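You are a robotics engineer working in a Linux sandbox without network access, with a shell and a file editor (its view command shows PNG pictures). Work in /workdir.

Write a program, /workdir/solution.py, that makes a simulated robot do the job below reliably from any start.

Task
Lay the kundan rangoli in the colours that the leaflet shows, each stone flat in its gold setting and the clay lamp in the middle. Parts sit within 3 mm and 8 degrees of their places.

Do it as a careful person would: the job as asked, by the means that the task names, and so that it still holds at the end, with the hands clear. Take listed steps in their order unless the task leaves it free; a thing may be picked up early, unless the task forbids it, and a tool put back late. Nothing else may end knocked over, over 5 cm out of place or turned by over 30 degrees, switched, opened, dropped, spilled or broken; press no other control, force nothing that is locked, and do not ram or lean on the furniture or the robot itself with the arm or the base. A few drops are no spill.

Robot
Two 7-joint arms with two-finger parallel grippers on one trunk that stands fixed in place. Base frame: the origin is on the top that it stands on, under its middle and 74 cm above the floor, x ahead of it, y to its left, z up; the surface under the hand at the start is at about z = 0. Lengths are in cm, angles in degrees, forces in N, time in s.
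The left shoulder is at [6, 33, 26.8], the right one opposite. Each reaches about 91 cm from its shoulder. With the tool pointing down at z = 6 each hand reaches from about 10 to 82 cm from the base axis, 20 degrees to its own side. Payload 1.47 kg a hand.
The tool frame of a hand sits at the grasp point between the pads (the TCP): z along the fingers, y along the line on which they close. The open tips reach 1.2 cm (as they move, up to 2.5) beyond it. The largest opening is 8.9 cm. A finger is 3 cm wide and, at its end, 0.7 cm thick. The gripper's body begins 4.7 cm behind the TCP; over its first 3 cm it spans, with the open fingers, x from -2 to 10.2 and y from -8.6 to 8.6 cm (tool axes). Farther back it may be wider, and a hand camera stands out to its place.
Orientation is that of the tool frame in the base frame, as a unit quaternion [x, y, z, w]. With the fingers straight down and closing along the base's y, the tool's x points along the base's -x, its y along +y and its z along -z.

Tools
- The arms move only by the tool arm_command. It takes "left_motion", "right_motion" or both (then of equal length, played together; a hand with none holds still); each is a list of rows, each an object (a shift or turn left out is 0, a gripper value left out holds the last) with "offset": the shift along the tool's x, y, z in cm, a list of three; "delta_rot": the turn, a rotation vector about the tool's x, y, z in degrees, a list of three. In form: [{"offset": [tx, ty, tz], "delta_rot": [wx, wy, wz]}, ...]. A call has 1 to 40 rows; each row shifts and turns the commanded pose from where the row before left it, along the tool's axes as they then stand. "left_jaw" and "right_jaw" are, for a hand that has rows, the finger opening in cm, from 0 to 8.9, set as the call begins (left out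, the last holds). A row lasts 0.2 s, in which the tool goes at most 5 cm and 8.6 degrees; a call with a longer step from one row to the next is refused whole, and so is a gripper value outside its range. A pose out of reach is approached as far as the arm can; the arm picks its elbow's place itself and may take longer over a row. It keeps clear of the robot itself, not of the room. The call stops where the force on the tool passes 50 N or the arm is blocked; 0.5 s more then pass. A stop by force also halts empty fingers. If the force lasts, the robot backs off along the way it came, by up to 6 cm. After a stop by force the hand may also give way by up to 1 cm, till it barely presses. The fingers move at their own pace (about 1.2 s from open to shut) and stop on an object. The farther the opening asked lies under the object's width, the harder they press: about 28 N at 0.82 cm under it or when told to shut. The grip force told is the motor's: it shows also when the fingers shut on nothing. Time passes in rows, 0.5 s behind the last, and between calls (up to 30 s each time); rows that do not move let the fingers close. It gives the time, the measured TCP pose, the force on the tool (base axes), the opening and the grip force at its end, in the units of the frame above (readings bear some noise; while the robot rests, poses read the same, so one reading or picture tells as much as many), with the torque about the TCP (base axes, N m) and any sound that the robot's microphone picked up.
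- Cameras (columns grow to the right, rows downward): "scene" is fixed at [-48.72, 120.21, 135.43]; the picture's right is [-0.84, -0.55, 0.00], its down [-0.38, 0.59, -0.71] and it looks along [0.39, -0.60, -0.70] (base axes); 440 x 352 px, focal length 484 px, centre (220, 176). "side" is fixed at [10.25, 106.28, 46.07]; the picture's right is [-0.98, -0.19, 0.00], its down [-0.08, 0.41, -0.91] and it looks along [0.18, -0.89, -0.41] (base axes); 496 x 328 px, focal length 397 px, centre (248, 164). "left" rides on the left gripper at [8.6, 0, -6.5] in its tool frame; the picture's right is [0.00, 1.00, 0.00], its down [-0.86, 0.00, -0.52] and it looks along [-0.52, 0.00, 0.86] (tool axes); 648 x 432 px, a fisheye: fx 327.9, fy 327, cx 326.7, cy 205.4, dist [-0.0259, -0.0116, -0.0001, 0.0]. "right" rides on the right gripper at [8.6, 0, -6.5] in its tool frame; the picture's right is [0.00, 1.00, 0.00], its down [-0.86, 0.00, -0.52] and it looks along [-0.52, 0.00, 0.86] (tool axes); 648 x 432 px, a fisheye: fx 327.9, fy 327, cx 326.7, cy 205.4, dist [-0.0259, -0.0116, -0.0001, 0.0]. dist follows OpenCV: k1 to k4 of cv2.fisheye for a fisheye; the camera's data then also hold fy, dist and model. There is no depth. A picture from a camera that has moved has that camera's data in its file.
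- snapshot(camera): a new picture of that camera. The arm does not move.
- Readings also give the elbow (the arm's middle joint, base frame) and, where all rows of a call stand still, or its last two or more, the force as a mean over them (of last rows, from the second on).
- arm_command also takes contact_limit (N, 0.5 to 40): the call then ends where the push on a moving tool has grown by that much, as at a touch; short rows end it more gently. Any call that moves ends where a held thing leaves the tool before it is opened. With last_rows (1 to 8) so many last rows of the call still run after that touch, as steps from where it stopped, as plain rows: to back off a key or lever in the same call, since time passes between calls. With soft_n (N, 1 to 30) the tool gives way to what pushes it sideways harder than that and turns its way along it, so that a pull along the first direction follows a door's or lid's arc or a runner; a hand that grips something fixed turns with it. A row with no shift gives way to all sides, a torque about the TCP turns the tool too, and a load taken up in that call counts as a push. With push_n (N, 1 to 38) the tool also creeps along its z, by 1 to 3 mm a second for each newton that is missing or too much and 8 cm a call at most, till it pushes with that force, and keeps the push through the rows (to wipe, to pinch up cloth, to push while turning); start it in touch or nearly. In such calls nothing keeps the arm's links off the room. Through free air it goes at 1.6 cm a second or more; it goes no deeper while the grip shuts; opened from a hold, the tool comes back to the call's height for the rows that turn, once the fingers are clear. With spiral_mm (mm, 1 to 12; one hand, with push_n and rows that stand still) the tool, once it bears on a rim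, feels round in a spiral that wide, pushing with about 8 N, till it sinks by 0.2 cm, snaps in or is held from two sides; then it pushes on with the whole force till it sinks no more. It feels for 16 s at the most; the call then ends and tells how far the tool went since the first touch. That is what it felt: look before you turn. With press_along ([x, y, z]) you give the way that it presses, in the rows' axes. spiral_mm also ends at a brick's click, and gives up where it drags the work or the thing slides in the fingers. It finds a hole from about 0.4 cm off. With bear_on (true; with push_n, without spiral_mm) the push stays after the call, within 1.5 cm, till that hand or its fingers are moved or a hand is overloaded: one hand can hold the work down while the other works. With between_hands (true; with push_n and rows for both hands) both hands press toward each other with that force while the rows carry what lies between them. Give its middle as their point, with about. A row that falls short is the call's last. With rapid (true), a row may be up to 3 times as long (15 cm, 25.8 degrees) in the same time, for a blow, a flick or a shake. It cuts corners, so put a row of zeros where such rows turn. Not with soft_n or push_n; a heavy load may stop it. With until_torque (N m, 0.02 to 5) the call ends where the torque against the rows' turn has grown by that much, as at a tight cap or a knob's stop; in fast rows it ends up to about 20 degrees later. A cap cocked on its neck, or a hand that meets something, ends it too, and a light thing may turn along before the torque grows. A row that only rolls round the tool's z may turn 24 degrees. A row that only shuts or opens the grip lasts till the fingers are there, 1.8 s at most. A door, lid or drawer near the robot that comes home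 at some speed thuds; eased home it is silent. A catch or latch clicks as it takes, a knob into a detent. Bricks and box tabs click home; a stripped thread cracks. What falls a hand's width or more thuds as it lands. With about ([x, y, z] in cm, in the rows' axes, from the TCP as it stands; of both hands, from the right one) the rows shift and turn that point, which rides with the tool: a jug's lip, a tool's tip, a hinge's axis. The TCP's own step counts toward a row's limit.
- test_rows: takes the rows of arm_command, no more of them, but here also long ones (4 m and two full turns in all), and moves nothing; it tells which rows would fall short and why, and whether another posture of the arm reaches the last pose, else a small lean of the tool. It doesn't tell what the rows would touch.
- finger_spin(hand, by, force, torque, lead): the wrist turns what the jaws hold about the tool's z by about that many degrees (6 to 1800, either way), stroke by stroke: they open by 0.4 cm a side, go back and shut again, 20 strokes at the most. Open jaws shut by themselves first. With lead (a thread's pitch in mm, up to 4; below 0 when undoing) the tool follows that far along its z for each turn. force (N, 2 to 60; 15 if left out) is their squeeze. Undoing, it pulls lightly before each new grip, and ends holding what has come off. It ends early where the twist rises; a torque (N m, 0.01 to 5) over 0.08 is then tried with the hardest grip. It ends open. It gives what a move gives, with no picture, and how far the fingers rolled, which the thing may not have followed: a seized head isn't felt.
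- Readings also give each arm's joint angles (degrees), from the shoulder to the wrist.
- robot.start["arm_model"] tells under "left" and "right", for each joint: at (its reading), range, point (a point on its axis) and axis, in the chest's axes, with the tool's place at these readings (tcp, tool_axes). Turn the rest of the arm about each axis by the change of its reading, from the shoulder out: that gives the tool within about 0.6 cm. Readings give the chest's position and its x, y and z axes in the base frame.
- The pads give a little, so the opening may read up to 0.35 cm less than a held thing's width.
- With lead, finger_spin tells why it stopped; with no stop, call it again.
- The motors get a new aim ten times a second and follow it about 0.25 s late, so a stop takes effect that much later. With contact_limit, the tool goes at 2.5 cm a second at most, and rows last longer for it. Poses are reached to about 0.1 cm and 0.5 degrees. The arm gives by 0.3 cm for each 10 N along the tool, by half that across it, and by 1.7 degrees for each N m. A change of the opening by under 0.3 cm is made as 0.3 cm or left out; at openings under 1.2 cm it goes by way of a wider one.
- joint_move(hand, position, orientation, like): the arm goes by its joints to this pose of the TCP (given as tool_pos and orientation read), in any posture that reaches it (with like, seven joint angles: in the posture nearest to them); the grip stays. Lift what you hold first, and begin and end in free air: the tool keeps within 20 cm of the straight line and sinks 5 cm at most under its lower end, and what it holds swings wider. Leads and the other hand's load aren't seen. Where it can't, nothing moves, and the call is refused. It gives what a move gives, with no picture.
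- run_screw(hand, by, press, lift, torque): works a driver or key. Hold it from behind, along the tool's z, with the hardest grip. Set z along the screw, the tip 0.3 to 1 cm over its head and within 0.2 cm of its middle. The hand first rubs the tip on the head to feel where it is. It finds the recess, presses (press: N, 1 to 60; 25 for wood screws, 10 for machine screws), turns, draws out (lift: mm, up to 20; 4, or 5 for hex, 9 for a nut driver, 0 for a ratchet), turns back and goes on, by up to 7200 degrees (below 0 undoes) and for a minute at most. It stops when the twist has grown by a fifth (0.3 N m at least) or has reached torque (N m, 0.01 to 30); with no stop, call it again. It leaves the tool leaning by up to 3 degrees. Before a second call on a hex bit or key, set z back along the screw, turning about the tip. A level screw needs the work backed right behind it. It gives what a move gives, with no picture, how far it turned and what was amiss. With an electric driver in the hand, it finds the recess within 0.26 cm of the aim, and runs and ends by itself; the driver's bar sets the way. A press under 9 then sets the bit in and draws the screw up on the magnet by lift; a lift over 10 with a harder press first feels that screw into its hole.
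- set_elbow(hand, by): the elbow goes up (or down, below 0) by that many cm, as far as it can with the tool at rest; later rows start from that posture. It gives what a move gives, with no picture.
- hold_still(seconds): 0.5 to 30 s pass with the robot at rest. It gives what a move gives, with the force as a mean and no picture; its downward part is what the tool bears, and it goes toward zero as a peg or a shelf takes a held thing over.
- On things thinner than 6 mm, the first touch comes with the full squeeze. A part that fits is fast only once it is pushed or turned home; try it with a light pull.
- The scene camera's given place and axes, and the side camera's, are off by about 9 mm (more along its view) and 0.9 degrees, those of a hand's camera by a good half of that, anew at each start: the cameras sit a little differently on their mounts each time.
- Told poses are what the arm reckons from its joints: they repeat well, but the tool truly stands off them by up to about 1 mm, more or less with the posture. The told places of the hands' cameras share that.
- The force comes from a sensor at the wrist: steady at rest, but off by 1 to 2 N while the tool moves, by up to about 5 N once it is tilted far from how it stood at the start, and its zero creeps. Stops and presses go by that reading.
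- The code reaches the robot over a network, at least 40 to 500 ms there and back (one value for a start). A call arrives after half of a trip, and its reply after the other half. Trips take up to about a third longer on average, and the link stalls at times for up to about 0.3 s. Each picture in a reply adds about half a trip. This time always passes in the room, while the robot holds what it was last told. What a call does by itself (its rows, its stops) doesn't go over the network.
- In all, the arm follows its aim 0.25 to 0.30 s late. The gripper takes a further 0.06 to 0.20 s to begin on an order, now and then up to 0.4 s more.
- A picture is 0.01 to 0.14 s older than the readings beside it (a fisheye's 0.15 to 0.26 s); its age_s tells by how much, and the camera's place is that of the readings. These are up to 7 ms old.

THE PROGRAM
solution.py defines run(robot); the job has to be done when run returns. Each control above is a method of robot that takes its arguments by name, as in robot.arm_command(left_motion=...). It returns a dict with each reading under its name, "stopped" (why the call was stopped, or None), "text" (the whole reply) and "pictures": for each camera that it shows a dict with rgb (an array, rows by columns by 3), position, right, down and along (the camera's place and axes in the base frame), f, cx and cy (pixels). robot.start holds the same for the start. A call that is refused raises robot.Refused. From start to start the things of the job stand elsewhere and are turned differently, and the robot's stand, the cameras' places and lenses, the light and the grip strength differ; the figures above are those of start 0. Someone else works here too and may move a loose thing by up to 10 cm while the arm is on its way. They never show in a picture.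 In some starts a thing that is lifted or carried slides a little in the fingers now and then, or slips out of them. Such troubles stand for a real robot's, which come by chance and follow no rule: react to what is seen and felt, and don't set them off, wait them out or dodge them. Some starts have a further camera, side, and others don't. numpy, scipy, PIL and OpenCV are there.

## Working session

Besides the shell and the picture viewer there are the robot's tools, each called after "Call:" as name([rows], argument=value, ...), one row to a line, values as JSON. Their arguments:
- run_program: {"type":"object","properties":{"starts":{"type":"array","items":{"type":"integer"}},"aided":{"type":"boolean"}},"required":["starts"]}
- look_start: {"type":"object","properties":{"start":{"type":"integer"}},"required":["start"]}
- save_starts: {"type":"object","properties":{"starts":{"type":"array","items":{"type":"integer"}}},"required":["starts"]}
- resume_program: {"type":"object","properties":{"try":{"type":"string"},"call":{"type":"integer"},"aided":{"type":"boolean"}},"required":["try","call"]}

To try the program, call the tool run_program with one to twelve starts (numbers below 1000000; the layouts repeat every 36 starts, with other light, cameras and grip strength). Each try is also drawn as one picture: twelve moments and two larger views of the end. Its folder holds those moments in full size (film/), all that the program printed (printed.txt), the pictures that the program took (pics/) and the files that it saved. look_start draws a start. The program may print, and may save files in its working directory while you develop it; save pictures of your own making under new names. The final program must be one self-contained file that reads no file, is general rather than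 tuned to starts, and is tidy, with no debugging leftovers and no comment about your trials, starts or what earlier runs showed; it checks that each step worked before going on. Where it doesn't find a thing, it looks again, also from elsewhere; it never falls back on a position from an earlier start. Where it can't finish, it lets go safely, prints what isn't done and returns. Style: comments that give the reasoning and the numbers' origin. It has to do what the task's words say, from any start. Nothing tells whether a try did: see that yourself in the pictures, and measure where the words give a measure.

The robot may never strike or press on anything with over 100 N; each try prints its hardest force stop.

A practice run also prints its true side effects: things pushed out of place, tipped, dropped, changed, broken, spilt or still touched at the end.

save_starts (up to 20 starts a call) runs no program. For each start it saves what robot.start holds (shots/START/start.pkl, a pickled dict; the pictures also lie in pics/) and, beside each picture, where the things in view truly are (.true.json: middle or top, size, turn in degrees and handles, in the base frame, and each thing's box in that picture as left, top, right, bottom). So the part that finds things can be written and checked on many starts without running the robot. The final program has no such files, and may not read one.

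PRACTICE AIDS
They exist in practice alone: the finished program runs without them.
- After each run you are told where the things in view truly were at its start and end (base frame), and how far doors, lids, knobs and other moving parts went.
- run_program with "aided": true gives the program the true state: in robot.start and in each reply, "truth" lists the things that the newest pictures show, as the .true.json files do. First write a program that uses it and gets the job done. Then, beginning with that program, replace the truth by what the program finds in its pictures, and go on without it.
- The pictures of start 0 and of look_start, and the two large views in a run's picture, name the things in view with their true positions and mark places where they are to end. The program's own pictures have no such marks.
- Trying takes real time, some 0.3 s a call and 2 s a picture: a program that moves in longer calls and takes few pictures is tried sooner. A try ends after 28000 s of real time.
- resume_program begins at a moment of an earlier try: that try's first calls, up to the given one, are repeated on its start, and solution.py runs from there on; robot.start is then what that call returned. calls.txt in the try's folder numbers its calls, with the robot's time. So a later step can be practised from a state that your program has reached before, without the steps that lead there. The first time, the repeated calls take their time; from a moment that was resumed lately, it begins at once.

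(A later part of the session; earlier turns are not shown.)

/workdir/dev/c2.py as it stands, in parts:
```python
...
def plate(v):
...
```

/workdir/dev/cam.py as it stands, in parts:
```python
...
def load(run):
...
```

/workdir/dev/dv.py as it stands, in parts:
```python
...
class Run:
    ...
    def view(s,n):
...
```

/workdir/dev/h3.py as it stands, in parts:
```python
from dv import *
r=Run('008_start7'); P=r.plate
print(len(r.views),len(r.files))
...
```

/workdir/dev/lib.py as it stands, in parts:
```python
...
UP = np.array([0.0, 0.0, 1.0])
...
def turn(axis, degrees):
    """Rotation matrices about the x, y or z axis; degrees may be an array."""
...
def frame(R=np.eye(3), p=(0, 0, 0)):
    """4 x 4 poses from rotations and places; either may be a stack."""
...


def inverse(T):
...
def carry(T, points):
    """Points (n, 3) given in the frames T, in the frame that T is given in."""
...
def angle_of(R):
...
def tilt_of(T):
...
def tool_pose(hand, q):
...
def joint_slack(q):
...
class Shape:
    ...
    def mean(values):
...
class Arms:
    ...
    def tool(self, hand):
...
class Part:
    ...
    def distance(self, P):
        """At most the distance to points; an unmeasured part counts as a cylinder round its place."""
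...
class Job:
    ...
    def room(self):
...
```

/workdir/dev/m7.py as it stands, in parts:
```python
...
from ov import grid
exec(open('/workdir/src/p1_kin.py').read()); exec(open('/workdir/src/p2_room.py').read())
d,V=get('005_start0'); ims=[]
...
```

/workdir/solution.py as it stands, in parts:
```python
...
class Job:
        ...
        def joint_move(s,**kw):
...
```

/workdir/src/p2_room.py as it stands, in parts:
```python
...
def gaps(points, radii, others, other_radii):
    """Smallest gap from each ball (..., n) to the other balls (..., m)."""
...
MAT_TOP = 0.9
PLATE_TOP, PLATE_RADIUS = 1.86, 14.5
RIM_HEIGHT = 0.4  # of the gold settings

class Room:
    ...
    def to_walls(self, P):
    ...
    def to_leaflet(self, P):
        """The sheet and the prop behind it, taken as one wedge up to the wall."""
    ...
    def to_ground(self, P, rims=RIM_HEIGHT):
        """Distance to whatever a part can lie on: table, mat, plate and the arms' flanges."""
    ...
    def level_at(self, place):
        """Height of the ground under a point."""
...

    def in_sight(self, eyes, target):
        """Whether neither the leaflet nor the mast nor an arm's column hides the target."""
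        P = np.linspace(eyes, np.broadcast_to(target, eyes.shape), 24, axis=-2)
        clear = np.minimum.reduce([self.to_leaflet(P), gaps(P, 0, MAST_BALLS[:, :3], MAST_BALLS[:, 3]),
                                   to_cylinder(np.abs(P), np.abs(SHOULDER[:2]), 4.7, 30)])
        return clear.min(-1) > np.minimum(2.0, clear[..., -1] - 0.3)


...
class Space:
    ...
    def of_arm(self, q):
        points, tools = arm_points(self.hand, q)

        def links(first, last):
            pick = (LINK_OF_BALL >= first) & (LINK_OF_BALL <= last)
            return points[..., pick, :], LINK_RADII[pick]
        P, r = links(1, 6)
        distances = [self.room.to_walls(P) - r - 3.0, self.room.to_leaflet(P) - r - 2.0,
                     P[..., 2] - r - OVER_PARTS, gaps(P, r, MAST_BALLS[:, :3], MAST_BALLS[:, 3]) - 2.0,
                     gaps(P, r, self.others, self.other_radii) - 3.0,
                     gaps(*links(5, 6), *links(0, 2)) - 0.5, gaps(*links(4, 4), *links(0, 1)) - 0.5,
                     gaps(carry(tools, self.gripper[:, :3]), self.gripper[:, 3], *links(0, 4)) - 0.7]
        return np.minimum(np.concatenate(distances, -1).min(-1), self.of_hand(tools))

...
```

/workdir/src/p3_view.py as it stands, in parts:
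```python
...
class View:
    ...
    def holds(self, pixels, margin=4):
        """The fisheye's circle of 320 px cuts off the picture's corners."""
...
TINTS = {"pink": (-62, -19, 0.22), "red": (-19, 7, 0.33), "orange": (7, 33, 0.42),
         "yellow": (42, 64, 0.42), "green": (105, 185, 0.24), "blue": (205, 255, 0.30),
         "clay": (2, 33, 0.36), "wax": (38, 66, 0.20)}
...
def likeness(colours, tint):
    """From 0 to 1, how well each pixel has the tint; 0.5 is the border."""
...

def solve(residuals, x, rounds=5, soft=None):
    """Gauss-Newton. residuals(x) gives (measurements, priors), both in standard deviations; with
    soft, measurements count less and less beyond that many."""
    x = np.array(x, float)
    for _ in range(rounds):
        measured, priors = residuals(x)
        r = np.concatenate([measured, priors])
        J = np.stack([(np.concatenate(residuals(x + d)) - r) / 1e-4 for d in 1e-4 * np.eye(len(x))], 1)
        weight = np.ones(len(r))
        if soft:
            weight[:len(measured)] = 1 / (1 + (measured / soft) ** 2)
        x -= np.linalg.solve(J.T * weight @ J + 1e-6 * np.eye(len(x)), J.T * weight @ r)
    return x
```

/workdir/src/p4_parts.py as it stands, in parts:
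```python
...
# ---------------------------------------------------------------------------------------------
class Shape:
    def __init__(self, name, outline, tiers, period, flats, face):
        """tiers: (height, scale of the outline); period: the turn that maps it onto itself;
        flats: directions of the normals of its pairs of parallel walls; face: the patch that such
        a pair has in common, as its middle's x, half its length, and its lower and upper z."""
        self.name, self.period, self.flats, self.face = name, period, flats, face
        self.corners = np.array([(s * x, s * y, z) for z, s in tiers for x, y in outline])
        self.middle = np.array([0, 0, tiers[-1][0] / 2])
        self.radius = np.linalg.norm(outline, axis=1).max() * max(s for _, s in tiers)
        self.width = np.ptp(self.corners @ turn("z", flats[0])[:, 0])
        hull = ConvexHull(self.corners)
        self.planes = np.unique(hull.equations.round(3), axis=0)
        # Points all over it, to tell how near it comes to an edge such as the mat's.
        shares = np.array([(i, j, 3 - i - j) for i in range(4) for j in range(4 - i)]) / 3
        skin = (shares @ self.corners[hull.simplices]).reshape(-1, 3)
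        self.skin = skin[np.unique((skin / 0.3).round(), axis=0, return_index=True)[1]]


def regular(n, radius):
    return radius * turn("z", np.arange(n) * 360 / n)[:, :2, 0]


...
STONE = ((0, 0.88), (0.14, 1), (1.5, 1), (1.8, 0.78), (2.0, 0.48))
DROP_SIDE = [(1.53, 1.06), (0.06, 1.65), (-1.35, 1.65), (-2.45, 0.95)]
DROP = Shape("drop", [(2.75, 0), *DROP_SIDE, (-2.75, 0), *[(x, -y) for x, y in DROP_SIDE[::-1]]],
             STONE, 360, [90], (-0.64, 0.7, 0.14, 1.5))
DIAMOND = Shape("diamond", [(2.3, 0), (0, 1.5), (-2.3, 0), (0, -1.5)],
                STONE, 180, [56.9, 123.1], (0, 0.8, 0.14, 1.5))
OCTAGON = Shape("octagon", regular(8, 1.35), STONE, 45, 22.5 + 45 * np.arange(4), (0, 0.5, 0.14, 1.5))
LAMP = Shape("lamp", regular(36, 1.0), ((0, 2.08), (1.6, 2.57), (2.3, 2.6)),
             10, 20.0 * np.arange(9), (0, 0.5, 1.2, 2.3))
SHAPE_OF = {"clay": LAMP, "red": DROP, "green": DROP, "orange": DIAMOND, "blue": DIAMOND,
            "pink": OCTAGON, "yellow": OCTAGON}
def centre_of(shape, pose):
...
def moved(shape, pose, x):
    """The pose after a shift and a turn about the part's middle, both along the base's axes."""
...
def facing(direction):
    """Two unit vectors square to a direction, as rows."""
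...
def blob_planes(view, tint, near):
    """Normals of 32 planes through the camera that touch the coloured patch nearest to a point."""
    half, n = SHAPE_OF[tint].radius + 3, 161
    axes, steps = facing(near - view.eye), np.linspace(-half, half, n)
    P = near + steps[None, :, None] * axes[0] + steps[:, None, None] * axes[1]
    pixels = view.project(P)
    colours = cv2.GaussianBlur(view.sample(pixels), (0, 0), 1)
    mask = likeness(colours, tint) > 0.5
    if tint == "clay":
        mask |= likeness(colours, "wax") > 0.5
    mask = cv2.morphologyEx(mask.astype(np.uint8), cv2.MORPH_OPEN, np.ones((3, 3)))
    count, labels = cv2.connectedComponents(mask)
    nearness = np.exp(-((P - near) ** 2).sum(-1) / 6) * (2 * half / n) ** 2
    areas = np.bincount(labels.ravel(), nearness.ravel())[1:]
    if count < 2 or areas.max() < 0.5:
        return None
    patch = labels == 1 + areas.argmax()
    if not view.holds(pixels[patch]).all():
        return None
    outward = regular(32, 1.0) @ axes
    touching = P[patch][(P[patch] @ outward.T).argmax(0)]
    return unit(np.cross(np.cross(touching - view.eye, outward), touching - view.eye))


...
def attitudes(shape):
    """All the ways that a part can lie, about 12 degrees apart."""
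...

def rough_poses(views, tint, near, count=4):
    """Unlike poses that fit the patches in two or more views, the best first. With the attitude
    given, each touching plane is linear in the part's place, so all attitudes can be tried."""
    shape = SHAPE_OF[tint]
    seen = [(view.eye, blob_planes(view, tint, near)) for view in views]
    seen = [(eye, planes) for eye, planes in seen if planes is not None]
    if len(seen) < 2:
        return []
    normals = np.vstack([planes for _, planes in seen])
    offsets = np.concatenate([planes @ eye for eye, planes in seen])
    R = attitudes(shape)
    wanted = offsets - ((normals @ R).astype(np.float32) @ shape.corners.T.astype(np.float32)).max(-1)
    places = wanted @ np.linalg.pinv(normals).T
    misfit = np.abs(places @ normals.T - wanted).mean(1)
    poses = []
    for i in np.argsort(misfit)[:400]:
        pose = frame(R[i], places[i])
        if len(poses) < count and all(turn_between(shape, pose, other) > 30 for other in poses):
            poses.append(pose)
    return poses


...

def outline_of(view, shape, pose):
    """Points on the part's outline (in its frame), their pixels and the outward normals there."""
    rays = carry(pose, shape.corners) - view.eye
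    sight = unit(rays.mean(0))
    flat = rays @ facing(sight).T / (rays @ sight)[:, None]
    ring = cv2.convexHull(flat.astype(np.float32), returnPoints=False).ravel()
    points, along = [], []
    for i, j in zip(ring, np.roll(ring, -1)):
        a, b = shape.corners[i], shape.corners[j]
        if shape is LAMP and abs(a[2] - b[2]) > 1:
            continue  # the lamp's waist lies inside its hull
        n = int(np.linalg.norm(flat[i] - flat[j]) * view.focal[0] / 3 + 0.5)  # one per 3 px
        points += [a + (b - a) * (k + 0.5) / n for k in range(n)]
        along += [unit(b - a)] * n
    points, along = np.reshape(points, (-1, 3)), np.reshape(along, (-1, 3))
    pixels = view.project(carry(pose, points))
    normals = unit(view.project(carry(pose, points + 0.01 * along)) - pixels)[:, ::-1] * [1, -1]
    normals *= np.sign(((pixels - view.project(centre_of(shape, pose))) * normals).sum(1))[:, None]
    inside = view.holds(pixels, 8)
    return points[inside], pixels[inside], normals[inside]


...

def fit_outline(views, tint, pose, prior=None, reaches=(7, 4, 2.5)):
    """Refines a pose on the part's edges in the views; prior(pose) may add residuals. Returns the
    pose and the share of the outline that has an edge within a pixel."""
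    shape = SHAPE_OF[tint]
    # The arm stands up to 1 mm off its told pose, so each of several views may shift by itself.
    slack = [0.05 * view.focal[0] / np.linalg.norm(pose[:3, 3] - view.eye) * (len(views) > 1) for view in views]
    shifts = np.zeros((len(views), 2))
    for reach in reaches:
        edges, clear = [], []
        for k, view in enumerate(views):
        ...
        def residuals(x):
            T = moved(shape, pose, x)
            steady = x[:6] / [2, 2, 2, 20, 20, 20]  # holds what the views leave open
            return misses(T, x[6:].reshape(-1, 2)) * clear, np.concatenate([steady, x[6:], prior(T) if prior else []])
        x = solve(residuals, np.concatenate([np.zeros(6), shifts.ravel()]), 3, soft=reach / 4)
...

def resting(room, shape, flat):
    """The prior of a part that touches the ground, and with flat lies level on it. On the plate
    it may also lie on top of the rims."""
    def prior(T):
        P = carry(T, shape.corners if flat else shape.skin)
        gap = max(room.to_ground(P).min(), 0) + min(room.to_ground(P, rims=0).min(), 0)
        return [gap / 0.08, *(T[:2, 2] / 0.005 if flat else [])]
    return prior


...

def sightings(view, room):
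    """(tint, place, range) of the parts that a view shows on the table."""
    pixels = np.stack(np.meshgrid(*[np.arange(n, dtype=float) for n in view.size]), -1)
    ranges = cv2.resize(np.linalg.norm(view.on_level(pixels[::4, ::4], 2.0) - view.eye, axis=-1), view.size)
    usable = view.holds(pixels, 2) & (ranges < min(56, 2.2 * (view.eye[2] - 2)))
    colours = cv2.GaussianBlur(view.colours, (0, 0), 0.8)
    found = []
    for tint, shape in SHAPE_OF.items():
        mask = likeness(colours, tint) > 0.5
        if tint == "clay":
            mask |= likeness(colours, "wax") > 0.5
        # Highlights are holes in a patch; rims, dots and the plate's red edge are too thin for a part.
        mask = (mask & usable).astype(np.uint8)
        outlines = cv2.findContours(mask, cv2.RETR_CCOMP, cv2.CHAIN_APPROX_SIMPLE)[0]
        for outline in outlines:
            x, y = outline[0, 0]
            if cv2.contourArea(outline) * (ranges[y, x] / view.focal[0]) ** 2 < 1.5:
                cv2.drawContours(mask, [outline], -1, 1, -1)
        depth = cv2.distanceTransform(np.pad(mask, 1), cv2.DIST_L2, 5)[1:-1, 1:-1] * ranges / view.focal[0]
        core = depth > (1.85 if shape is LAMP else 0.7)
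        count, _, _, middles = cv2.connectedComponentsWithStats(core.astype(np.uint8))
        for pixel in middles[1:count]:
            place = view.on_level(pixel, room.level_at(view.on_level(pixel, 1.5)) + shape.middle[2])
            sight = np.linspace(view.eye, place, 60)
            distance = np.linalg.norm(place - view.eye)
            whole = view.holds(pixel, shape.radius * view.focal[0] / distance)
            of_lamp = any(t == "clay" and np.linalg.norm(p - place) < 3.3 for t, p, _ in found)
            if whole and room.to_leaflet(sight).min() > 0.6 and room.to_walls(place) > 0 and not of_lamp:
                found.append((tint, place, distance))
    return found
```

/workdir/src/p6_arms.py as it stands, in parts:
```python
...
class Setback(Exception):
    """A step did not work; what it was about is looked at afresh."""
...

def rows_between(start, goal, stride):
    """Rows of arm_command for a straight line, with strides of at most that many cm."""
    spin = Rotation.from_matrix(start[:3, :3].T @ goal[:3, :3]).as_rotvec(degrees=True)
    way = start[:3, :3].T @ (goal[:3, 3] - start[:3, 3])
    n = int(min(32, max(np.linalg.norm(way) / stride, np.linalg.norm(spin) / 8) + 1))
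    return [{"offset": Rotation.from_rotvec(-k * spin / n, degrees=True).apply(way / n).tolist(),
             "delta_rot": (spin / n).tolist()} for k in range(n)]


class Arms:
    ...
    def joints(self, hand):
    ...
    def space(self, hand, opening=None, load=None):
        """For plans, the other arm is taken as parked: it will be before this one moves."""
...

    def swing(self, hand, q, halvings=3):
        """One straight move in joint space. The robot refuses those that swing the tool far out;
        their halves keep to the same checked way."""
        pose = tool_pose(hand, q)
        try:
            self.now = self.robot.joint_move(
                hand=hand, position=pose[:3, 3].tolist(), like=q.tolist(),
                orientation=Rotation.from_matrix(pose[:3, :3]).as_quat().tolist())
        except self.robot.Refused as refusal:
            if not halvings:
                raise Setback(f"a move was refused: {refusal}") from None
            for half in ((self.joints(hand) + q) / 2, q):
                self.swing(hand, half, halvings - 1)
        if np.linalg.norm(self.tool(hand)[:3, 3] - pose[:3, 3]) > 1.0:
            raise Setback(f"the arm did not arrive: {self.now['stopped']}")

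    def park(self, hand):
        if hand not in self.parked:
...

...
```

```bash
cd /workdir/dev && cat > h5.py <<'E'
from dv import *
R=Run('008_start7')
for e in R.log:
    if e[0]!='held': continue
    _,n,tint,g,T,sc=e; v=R.view(n); sh=SHAPE_OF[tint]
    def change(T,g):
        now=inverse(v.tool)@T; return np.append(centre_of(sh,now)-centre_of(sh,g),Rotation.from_matrix(now[:3,:3]@g[:3,:3].T).as_rotvec(degrees=True))
    out=[]
    for err in (0,3,-3):
        g2=moved(sh,g,np.array([0,0,0,0,err,0.]))
        p,s=fit_outline([v],tint,v.tool@g2,lambda T:change(T,g2)/[.07,.1,.07,.2,2,.3],(4,2.5)); c=change(p,g2)
        out.append('%5.2f %5.2f p%5.1f s%.2f'%(c[0],c[2],c[4],s))
    print(n,tint[:4],'z%.1f'%v.tool[2,3],' | '.join(out))
E
python3 h5.py | awk 'NR%2==0' | head -60
```

```text
106 red z6.2  0.04  0.04 p  0.4 s0.76 |  0.04  0.03 p -2.4 s0.76 |  0.03  0.04 p  3.2 s0.77
153 gree z5.9  0.03 -0.02 p -1.3 s0.68 |  0.04 -0.03 p -3.9 s0.67 |  0.02 -0.01 p  1.4 s0.67
169 gree z5.7 -0.01  0.03 p  1.5 s0.70 | -0.00  0.02 p -1.1 s0.70 | -0.03  0.03 p  3.6 s0.63
234 red z5.7  0.08  0.01 p  0.5 s0.69 |  0.09 -0.01 p -2.2 s0.69 |  0.07  0.03 p  3.0 s0.70
253 red z6.0  0.03 -0.01 p -0.4 s0.71 |  0.04 -0.02 p -2.5 s0.67 |  0.01  0.00 p  2.2 s0.70
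269 red z5.8  0.05 -0.00 p  0.7 s0.65 |  0.06 -0.02 p -1.9 s0.66 |  0.04  0.02 p  3.0 s0.67
288 red z5.8  0.04  0.01 p  0.8 s0.71 |  0.05 -0.01 p -1.9 s0.72 |  0.03  0.03 p  3.2 s0.70
393 blue z5.9 -0.00  0.05 p -0.4 s0.63 |  0.01  0.05 p -1.3 s0.62 | -0.01  0.07 p  0.8 s0.64
415 oran z5.9  0.06  0.01 p -1.5 s0.63 |  0.06 -0.01 p -3.3 s0.61 |  0.05  0.02 p -0.0 s0.63
442 blue z5.8  0.07 -0.07 p  0.9 s0.73 |  0.08 -0.08 p -0.9 s0.73 |  0.06 -0.06 p  2.6 s0.73
467 oran z5.7  0.06 -0.05 p -0.1 s0.54 |  0.06 -0.06 p -0.9 s0.53 |  0.04 -0.03 p  0.7 s0.57
499 oran z5.8 -0.00  0.01 p -0.5 s0.76 |  0.01 -0.00 p -1.6 s0.74 | -0.02  0.02 p  1.2 s0.76
542 blue z6.2  0.01  0.02 p -0.2 s0.77 |  0.03  0.00 p -2.3 s0.77 | -0.00  0.04 p  2.3 s0.77
564 pink z5.9  0.09 -0.03 p -0.4 s0.55 |  0.09 -0.03 p -1.5 s0.56 |  0.07  0.00 p -0.4 s0.59
580 pink z5.9  0.02 -0.02 p  0.0 s0.66 |  0.03 -0.03 p -0.8 s0.67 |  0.02 -0.00 p  1.6 s0.65
599 yell z5.8  0.05  0.01 p -0.8 s0.58 |  0.05  0.01 p -1.3 s0.58 |  0.05  0.01 p -0.3 s0.63
619 yell z5.7  0.07 -0.03 p -1.4 s0.61 |  0.05 -0.04 p -1.5 s0.57 |  0.07 -0.03 p -0.7 s0.64
640 yell z5.8  0.04 -0.01 p -0.0 s0.57 |  0.04  0.00 p -0.1 s0.55 |  0.04 -0.02 p  0.3 s0.58
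698 pink z10.5 -0.03 -0.00 p  0.5 s0.76 | -0.02 -0.01 p -1.4 s0.74 | -0.03  0.01 p  1.2 s0.76
714 yell z10.3  0.01 -0.03 p -0.7 s0.63 |  0.01 -0.02 p -1.3 s0.58 |  0.01 -0.02 p -0.3 s0.68
744 pink z5.9  0.05 -0.04 p -0.4 s0.64 |  0.06 -0.05 p -1.4 s0.64 |  0.04 -0.01 p  0.8 s0.65
796 yell z10.4 -0.05  0.03 p -0.1 s0.77 | -0.04  0.03 p -0.9 s0.73 | -0.06  0.05 p  0.5 s0.82
818 yell z6.0  0.00 -0.04 p -0.3 s0.72 |  0.01 -0.06 p -1.1 s0.72 | -0.01 -0.02 p  0.8 s0.71
835 yell z5.7  0.01 -0.02 p -0.2 s0.68 |  0.01 -0.03 p -1.7 s0.69 |  0.00 -0.00 p -0.0 s0.73
1188 pink z5.8  0.03 -0.03 p -0.4 s0.55 |  0.03 -0.03 p -1.7 s0.54 |  0.03 -0.01 p  0.6 s0.56
1206 yell z5.8  0.09 -0.02 p -1.6 s0.59 |  0.08 -0.02 p -1.7 s0.56 |  0.09 -0.01 p -0.7 s0.60
1273 yell z5.9  0.04  0.02 p -0.2 s0.68 |  0.06 -0.00 p -1.5 s0.68 |  0.04  0.03 p  0.7 s0.69
1292 yell z5.8  0.06 -0.01 p -0.1 s0.67 |  0.07 -0.03 p -1.5 s0.68 |  0.06  0.00 p -0.0 s0.69
```

```bash
cd /workdir/dev && sed -i 's/for err in (0,3,-3)/for err in (0,)/; s/\[.07,.1,.07,.2,2,.3\]/[.1,.1,.01,.2,.2,.3]/; s/c\[0\],c\[2\],c\[4\]/c[0],c[1],c[5]/' h5.py && python3 h5.py | paste - - | head -40
```

```text
104 red z10.7  0.07  0.00 p -0.0 s0.82	106 red z6.2  0.07  0.01 p -0.1 s0.73
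151 gree z10.5 -0.04  0.01 p -0.1 s0.75	153 gree z5.9  0.03  0.01 p  0.0 s0.59
167 gree z10.3 -0.06  0.01 p -0.2 s0.74	169 gree z5.7 -0.01  0.01 p -0.1 s0.61
232 red z10.5  0.06  0.01 p -0.0 s0.65	234 red z5.7  0.10  0.01 p -0.0 s0.69
251 red z10.4 -0.02  0.03 p -0.1 s0.67	253 red z6.0  0.02  0.02 p -0.0 s0.69
267 red z10.5  0.01  0.01 p  0.1 s0.62	269 red z5.8  0.06  0.01 p  0.0 s0.65
286 red z10.4  0.01  0.00 p  0.1 s0.62	288 red z5.8  0.06  0.01 p  0.1 s0.70
391 blue z10.4 -0.02  0.03 p  0.0 s0.52	393 blue z5.9  0.04  0.04 p  0.1 s0.62
413 oran z10.5 -0.02  0.01 p  0.0 s0.67	415 oran z5.9  0.06  0.02 p  0.0 s0.60
440 blue z10.4  0.01  0.01 p -0.3 s0.59	442 blue z5.8  0.02  0.01 p -0.2 s0.70
465 oran z10.4 -0.01  0.01 p -0.0 s0.75	467 oran z5.7  0.02  0.01 p  0.1 s0.52
497 oran z10.4 -0.02  0.01 p -0.1 s0.72	499 oran z5.8  0.00  0.02 p  0.0 s0.76
540 blue z10.8 -0.02 -0.00 p  0.2 s0.68	542 blue z6.2  0.03  0.00 p  0.1 s0.76
562 pink z10.5  0.03 -0.01 p -0.0 s0.60	564 pink z5.9  0.07 -0.02 p -0.0 s0.55
578 pink z10.5 -0.01  0.00 p -0.0 s0.70	580 pink z5.9  0.01  0.01 p  0.0 s0.66
597 yell z10.4  0.00 -0.00 p -0.0 s0.69	599 yell z5.8  0.06 -0.01 p -0.0 s0.58
617 yell z10.4 -0.05  0.01 p  0.0 s0.72	619 yell z5.7  0.03 -0.01 p -0.0 s0.58
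638 yell z10.3 -0.02  0.02 p  0.0 s0.61	640 yell z5.8  0.03  0.00 p  0.0 s0.57
683 yell z10.3  0.22 -0.03 p -0.0 s0.35	698 pink z10.5 -0.03  0.06 p  0.1 s0.76
700 pink z5.9 -0.01  0.06 p  0.0 s0.63	714 yell z10.3 -0.01  0.01 p  0.0 s0.60
742 pink z10.5 -0.02  0.01 p  0.0 s0.75	744 pink z5.9  0.02  0.01 p -0.0 s0.62
767 yell z10.4 -0.06  0.00 p -0.0 s0.69	796 yell z10.4 -0.02  0.01 p  0.0 s0.78
816 yell z10.6 -0.06  0.02 p  0.1 s0.81	818 yell z6.0 -0.03  0.02 p  0.1 s0.70
833 yell z10.4 -0.03  0.01 p  0.0 s0.70	835 yell z5.7 -0.01  0.02 p -0.0 s0.68
1186 pink z10.4 -0.02 -0.00 p -0.0 s0.60	1188 pink z5.8  0.01 -0.01 p -0.0 s0.55
1204 yell z10.3 -0.02  0.01 p -0.0 s0.69	1206 yell z5.8  0.07 -0.01 p -0.0 s0.57
1271 yell z10.6  0.00  0.02 p  0.0 s0.66	1273 yell z5.9  0.06  0.02 p -0.0 s0.68
1290 yell z10.5  0.01  0.01 p  0.0 s0.63	1292 yell z5.8  0.05  0.01 p -0.0 s0.68
```

```bash
cd /workdir && grep -h -o "OFF [0-9]*" runs/008_start*/log.txt | sort -k2 -n | uniq -c | tr '\n' ';'; grep -h -B2 -A1 -E "OFF ([3-9][0-9]|[0-9]{3})" runs/008_start*/log.txt | cut -c1-200 | head -40; grep -h REFUSED runs/008_start*/log.txt | cut -c1-150| head -8; cd dev; python3 - <<'E'
from dv import *
out,moves=pickle.load(open('/workdir/runs/009_start7/probe.pkl','rb'))
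D=[(np.abs(m[3]-m[2]).max(),joint_slack(m[2]),np.abs(m[1]-m[2]).max()) for m in moves if m[3] is not None]
print(np.percentile([d[0] for d in D],[50,90,99]))
E
```

```text
      3 OFF 8;      6 OFF 9;      7 OFF 10;      2 OFF 11;      4 OFF 12;      2 OFF 15;      1 OFF 16;      1 OFF 18;      1 OFF 49;      1 OFF 126;      1 OFF 226;[ 418  762]   seated 418 orange diamond 0 off [-0.04 -0.    0.  ] turn 1.1 score 0.50 TRUE d=[ 0.09 -0.01  0.06] yaw 180.0 tilt 0
[ 418  762] == handle blue diamond [-11.26   5.59   1.  ] setbacks 0 seen 4 True
[ 419  769]     joint_move left at [20.46 12.62 69.48] w 3.51 F [3.7, -0.7, -3.7]   OFF 226
[ 420  776]     joint_move left at [-18.3   19.56  73.14] w 3.51 F [3.4, 1.0, -0.9]   OFF 126
[ 423  781]   gone blue diamond [-11.17  -4.85   1.  ]
--
[ 478  896]   refit 478 [ 48.99 -29.72   2.  ] tilt 0.1 yaw 76.5 TRUE d=[-0.01 -0.12  0.1 ] yaw 76.0 tilt 0
[ 479  899]     arm_command right at [ 48.99 -29.67  10.34] w 2.52 F [-0.1, 0.6, -0.5]   
[ 480  901]     joint_move right at [ 49.1  -16.23  10.63] w 1.65 F [-3.6, 15.5, -0.1] STOP:stopped (right hand): the held thing left the tool; the comm ['stopped (right hand): the held thing left the
[ 480  901]   !! SETBACK the arm did not arrive: stopped (right hand): the held thing left the tool; the commanded pose is now the measured one
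[ 406  743]     REFUSED joint_move it found no way there; nothing moved [  36.6    10.17   -3.06  126.46    0.84   43.4  -114.  ]
[ 407  743]     REFUSED joint_move it found no way there; nothing moved [ 36.05  -9.07 -17.63 144.43  79.67  -0.35 -69.9 ]
[ 409  745]     REFUSED joint_move it found no way there; nothing moved [ 36.05  -9.07 -17.63 144.43  79.67  -0.35 -69.9 ]
[ 555 1048]     REFUSED joint_move it found no way there; nothing moved [ 61.72  -7.45  -0.66 147.72  -0.66  39.88 -66.  ]
[ 556 1048]     REFUSED joint_move it found no way there; nothing moved [ 73.36 -19.82 -14.53 156.71  79.27  -2.81 -89.05]
[ 558 1050]     REFUSED joint_move it found no way there; nothing moved [ 73.36 -19.82 -14.53 156.71  79.27  -2.81 -89.05]
[ 663 1255]     REFUSED joint_move it found no way there; nothing moved [ 27.47  25.41  -0.13 107.62  -2.08  98.93  -2.  ]
[ 664 1255]     REFUSED joint_move it found no way there; nothing moved [ 59.23   1.76  -2.11 135.76  75.91  28.92 -39.05]
[1.38 3.56 5.63]
```

```bash
cd /workdir && cp -r src tmp/src_ctx3 && python3 - <<'E'
import re
def sub(f,a,b,n=1):
    s=open(f).read(); assert s.count(a)>=1,(f,a); assert n==0 or s.count(a)==n,(f,a,s.count(a)); open(f,'w').write(s.replace(a,b))
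f='src/p2_room.py'
sub(f,'''                     gaps(*links(5, 6), *links(0, 2)) - 0.5, gaps(*links(4, 4), *links(0, 1)) - 0.5,
                     gaps(carry(tools, self.gripper[:, :3]), self.gripper[:, 3], *links(0, 4)) - 0.7]''',
'''                     # Any nearer to itself than this, the arm refuses to go.
                     gaps(*links(5, 6), *links(0, 2)) - 1.5, gaps(*links(4, 4), *links(0, 1)) - 0.5,
                     gaps(*hand, *links(0, 1)) - 2.5, gaps(*hand, *links(2, 4)) - 1.2]''')
sub(f,'''        P, r = links(1, 6)
''','''        P, r = links(1, 6)
        hand = carry(tools, self.gripper[:, :3]), self.gripper[:, 3]
''')
sub(f,'RIM_HEIGHT = 0.4 ','RIM_HEIGHT = 0.3 ')
sub(f,'''    def in_sight(self''','''    def on_table(self, place):
        """The table ends 7 cm behind the robot's middle and 60 cm to the left of the plate's."""
        return place[0] > -7.5 and place[1] < self.plate[1, 3] + 62 and self.to_walls(place) > 0

    def in_sight(self''')
sub('src/p3_view.py','"yellow": (42, 64','"yellow": (45, 64')
sub('src/p3_view.py','''def solve(''','''def patches(colours, tint):
    """Which pixels may belong to a part; the lamp is filled with wax."""
    return np.any([likeness(colours, t) > 0.5 for t in ((tint, "wax") if tint == "clay" else (tint,))], 0)


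def solve(''')
f='src/p4_parts.py'
s=open(f).read()
a=s.index('class Shape:'); b=s.index('def regular(')
s=s[:a]+'''# A way to grip a shape: the line of closing, the width there, a grid over the patch that both
# pads meet, and whether that lies on parallel walls.
Grip = namedtuple("Grip", "across width patch square")


class Shape:
    def __init__(self, name, outline, tiers, period, grips, sides):
        """tiers: (height, scale of the outline); period: the turn that maps it onto itself;
        grips: (direction, x of the patch's middle, half its length); sides: directions of the
        walls that it can lie on, within one period."""
        self.name, self.period = name, period
        self.corners = np.array([(s * x, s * y, z) for z, s in tiers for x, y in outline])
        self.middle = np.array([0, 0, tiers[-1][0] / 2])
        self.radius = np.linalg.norm(self.corners[:, :2], axis=1).max()
        self.turns = turn("z", np.arange(0, 360, period))
        self.faces = np.vstack([-UP, UP, turn("z", sides)[:, :, 0]])  # underside, crown, walls
        self.grips = []
        for direction, x, half in grips:
            across, along, _ = turn("z", direction).T
            patch = [[x, 0, z] + a * along for a in np.linspace(-half, half, 5)
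                     for z in np.linspace(tiers[1][0], tiers[2][0], 9)]
            self.grips.append(Grip(across, np.ptp(self.corners @ across), np.array(patch), half > 0))
        hull = ConvexHull(self.corners)
        self.planes = np.unique(hull.equations.round(3), axis=0)
        # Points all over it, to tell how near it comes to an edge such as the mat's.
        shares = np.array([(i, j, 3 - i - j) for i in range(4) for j in range(4 - i)]) / 3
        skin = (shares @ self.corners[hull.simplices]).reshape(-1, 3)
        self.skin = skin[np.unique((skin / 0.3).round(), axis=0, return_index=True)[1]]


'''+s[b:]
a=s.index('DROP = Shape'); b=s.index('SHAPE_OF =')
s=s[:a]+'''DROP = Shape("drop", [(2.75, 0), *DROP_SIDE, (-2.75, 0), *[(x, -y) for x, y in DROP_SIDE[::-1]]],
             STONE, 360, [(90, -0.64, 0.7), (0, 0, 0)], [90, -90, 68, -68])
DIAMOND = Shape("diamond", [(2.3, 0), (0, 1.5), (-2.3, 0), (0, -1.5)],
                STONE, 180, [(56.9, 0, 0.8), (123.1, 0, 0.8)], [56.9, 123.1])
OCTAGON = Shape("octagon", regular(8, 1.35), STONE, 45, [(22.5 + 45 * k, 0, 0.5) for k in range(4)], [22.5])
LAMP = Shape("lamp", regular(36, 1.0), ((0, 2.08), (1.6, 2.57), (2.3, 2.6)),
             10, [(20 * k, 0, 0.5) for k in range(9)], [0])
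'''+s[b:]
s=s.replace('''    mask = likeness(colours, tint) > 0.5
    if tint == "clay":
        mask |= likeness(colours, "wax") > 0.5
    mask = cv2.morphologyEx(mask.astype(np.uint8), cv2.MORPH_OPEN, np.ones((3, 3)))''','''    mask = cv2.morphologyEx(patches(colours, tint).astype(np.uint8), cv2.MORPH_OPEN, np.ones((3, 3)))''')
a=s.index('def rough_poses'); b=s.index('def outline_of')
s=s[:a]+'''def rough_poses(shape, seen, R, count):
    """Unlike poses, out of the attitudes R, that fit the touching planes seen from two or more
    eyes; the best first. With the attitude given, each plane is linear in the part's place."""
    normals = np.vstack([planes for _, planes in seen])
    offsets = np.concatenate([planes @ eye for eye, planes in seen])
    wanted = offsets - ((normals @ R).astype(np.float32) @ shape.corners.T.astype(np.float32)).max(-1)
    places = wanted @ np.linalg.pinv(normals).T
    misfit = np.abs(places @ normals.T - wanted).mean(1)
    poses = []
    for i in np.argsort(misfit)[:400]:
        if len(poses) < count and all(angle_of(R[i].T @ pose[:3, :3] @ shape.turns).min() > 30 for pose in poses):
            poses.append(frame(R[i], places[i]))
    return poses


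'''+s[b:]
s=s.replace('''def outline_of(view, shape, pose):
    """Points on the part's outline (in its frame), their pixels and the outward normals there."""''','''def outline_of(view, shape, pose, floor):
    """Points on the part's outline (in its frame), their pixels and the outward normals there.
    Points lower than floor are left out."""''')
s=s.replace("    inside = view.holds(pixels, 8)\n","    inside = view.holds(pixels, 8) & (carry(pose, points)[:, 2] > floor)\n")
s=s.replace("def fit_outline(views, tint, pose, prior=None, reaches=(7, 4, 2.5)):","def fit_outline(views, tint, pose, prior, reaches, floor):")
s=s.replace("prior(pose) may add residuals","prior(pose) adds residuals").replace("prior(T) if prior else []","prior(T)")
s=s.replace("outline_of(view, shape, pose)\n","outline_of(view, shape, pose, floor)\n")
a=s.index('def resting('); b=s.index('def sightings')
s=s[:a]+'''# On the plate, the rims hide a part's foot, and its lowest walls mirror their gold.
PLATE_FLOOR = PLATE_TOP + RIM_HEIGHT + 0.25


def fit_lying(views, tint, pose, face, room, props, reaches):
    """fit_outline for a part that touches the ground, the rims or one of the props (other parts).
    With a face, it lies level on that one."""
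    shape = SHAPE_OF[tint]

    def prior(T):
        P = carry(T, shape.skin if face is None else shape.corners)
        over = min([room.to_ground(P).min(), *(prop.distance(P).min() for prop in props)])
        gap = max(over, 0) + min(room.to_ground(P, rims=0).min(), 0)
        return [gap / 0.08, *([] if face is None else T[:2, :3] @ shape.faces[face] / 0.005)]
    floor = PLATE_FLOOR if room.level_at(centre_of(shape, pose)) == PLATE_TOP else -np.inf
    pose, score = fit_outline(views, tint, pose, prior, reaches, floor)
    # From above, the crown hardly shows in the outline, but a stone on its crown stands 4 mm
    # higher than an upright one. So a fit is scored by its gap to the ground, too.
    return pose, score * np.exp(-(prior(pose)[0] / 3) ** 2)


def lying_pose(views, tint, near, room, props):
    """Pose of a part that lies near a point, the face it lies level on (or None), and a score."""
    shape = SHAPE_OF[tint]
    seen = [(view.eye, blob_planes(view, tint, near)) for view in views]
    seen = [(eye, planes) for eye, planes in seen if planes is not None]
    if len(seen) < 2:
        return None, None, 0.0
    tries = [(pose, None) for pose in rough_poses(shape, seen, attitudes(shape), 4)]
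    for face, normal in enumerate(shape.faces):
        level = np.vstack([facing(-normal), -normal])
        tries += [(pose, face) for pose in rough_poses(shape, seen, turn("z", np.arange(0, 360, 5)) @ level, 1)]
    found = []
    for pose, face in tries:
        pose, score = fit_lying(views, tint, pose, face, room, props, (7, 4, 2.5))
        # It can lean only on something, and a lean too small to tell is taken for none.
        around = centre_of(shape, pose) + np.pad(regular(12, shape.radius), ((0, 0), (0, 1)))
        even = not props and {room.level_at(p) for p in around} in ({0}, {MAT_TOP})
        doubtful = face is None and (even or tilt_of(pose) < 8)
        found.append((score + 0.04 * (face == 0) - 0.25 * doubtful, pose, face, score))
    return max(found, key=lambda entry: entry[0])[1:]


'''+s[b:]
s=s.replace('''        mask = likeness(colours, tint) > 0.5
        if tint == "clay":
            mask |= likeness(colours, "wax") > 0.5
        # Highlights are holes in a patch; rims, dots and the plate's red edge are too thin for a part.
        mask = (mask & usable).astype(np.uint8)''','''        # Highlights are holes in a patch; rims, dots and the plate's red edge are too thin for a part.
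        mask = (patches(colours, tint) & usable).astype(np.uint8)''')
s=s.replace('''            sight = np.linspace(view.eye, place, 60)
''','').replace('''            if whole and room.to_leaflet(sight).min() > 0.6 and room.to_walls(place) > 0 and not of_lamp:''','''            if whole and room.on_table(place) and room.in_sight(view.eye, place, 0.6) and not of_lamp:''')
open(f,'w').write(s)
f='src/p2_room.py'
sub(f,"def in_sight(self, eyes, target):","def in_sight(self, eyes, target, margin=2.0):")
sub(f,"eyes.shape), 24, axis=-2)","eyes.shape), 40, axis=-2)")
sub(f,"return clear.min(-1) > np.minimum(2.0, clear[..., -1] - 0.3)","return clear.min(-1) > np.clip(clear[..., -1] - 0.3, 0, margin)")
f='src/p6_arms.py'
s=open(f).read()
a=s.index('    def swing('); b=s.index('    def park(')
s=s[:a]+'''    def swing(self, hand, q, splits=4):
        """One straight move in joint space. The robot refuses those that swing the tool far out or
        down, or goes to another posture instead; their parts keep to the same checked way."""
        start = self.joints(hand)
        way = tool_pose(hand, np.linspace(start, q, 12))
        places = way[:, :3, 3]
        bow = gaps(places, 0, np.linspace(places[0], places[-1], 30), 0).max()
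        sag = places[[0, -1], 2].min() - places[:, 2].min()
        if splits == 0 or (bow < 15 and sag < 3.5):
            try:
                self.now = self.robot.joint_move(
                    hand=hand, position=places[-1].tolist(), like=q.tolist(),
                    orientation=Rotation.from_matrix(way[-1, :3, :3]).as_quat().tolist())
                if np.linalg.norm(self.tool(hand)[:3, 3] - places[-1]) > 1.0:
                    raise Setback(f"the arm did not arrive: {self.now['stopped']}")
                return
            except self.robot.Refused as refusal:
                if splits == 0:
                    raise Setback(f"a move was refused: {refusal}") from None
        # Not with the wrist straight: there a pose does not tell joints 5 and 7 apart.
        between = max((start + share * (q - start) for share in (0.5, 0.33, 0.67)), key=lambda q: min(abs(q[5]), 12))
        for part in (between, q):
            self.swing(hand, part, splits - 1)

'''+s[b:]
s=s.replace('''def rows_between(start, goal, stride):
    """Rows of arm_command for a straight line, with strides of at most that many cm."""''','''def rows_between(start, goal, stride):
    """Rows of arm_command for a straight line, with strides of at most that many cm."""''')
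open(f,'w').write(s)
E
grep -n "facing" src/*.py | head
```

```text
src/p4_parts.py:65:def facing(direction):
src/p4_parts.py:74:    axes, steps = facing(near - view.eye), np.linspace(-half, half, n)
src/p4_parts.py:123:    flat = rays @ facing(sight).T / (rays @ sight)[:, None]
src/p4_parts.py:237:        level = np.vstack([facing(-normal), -normal])
```

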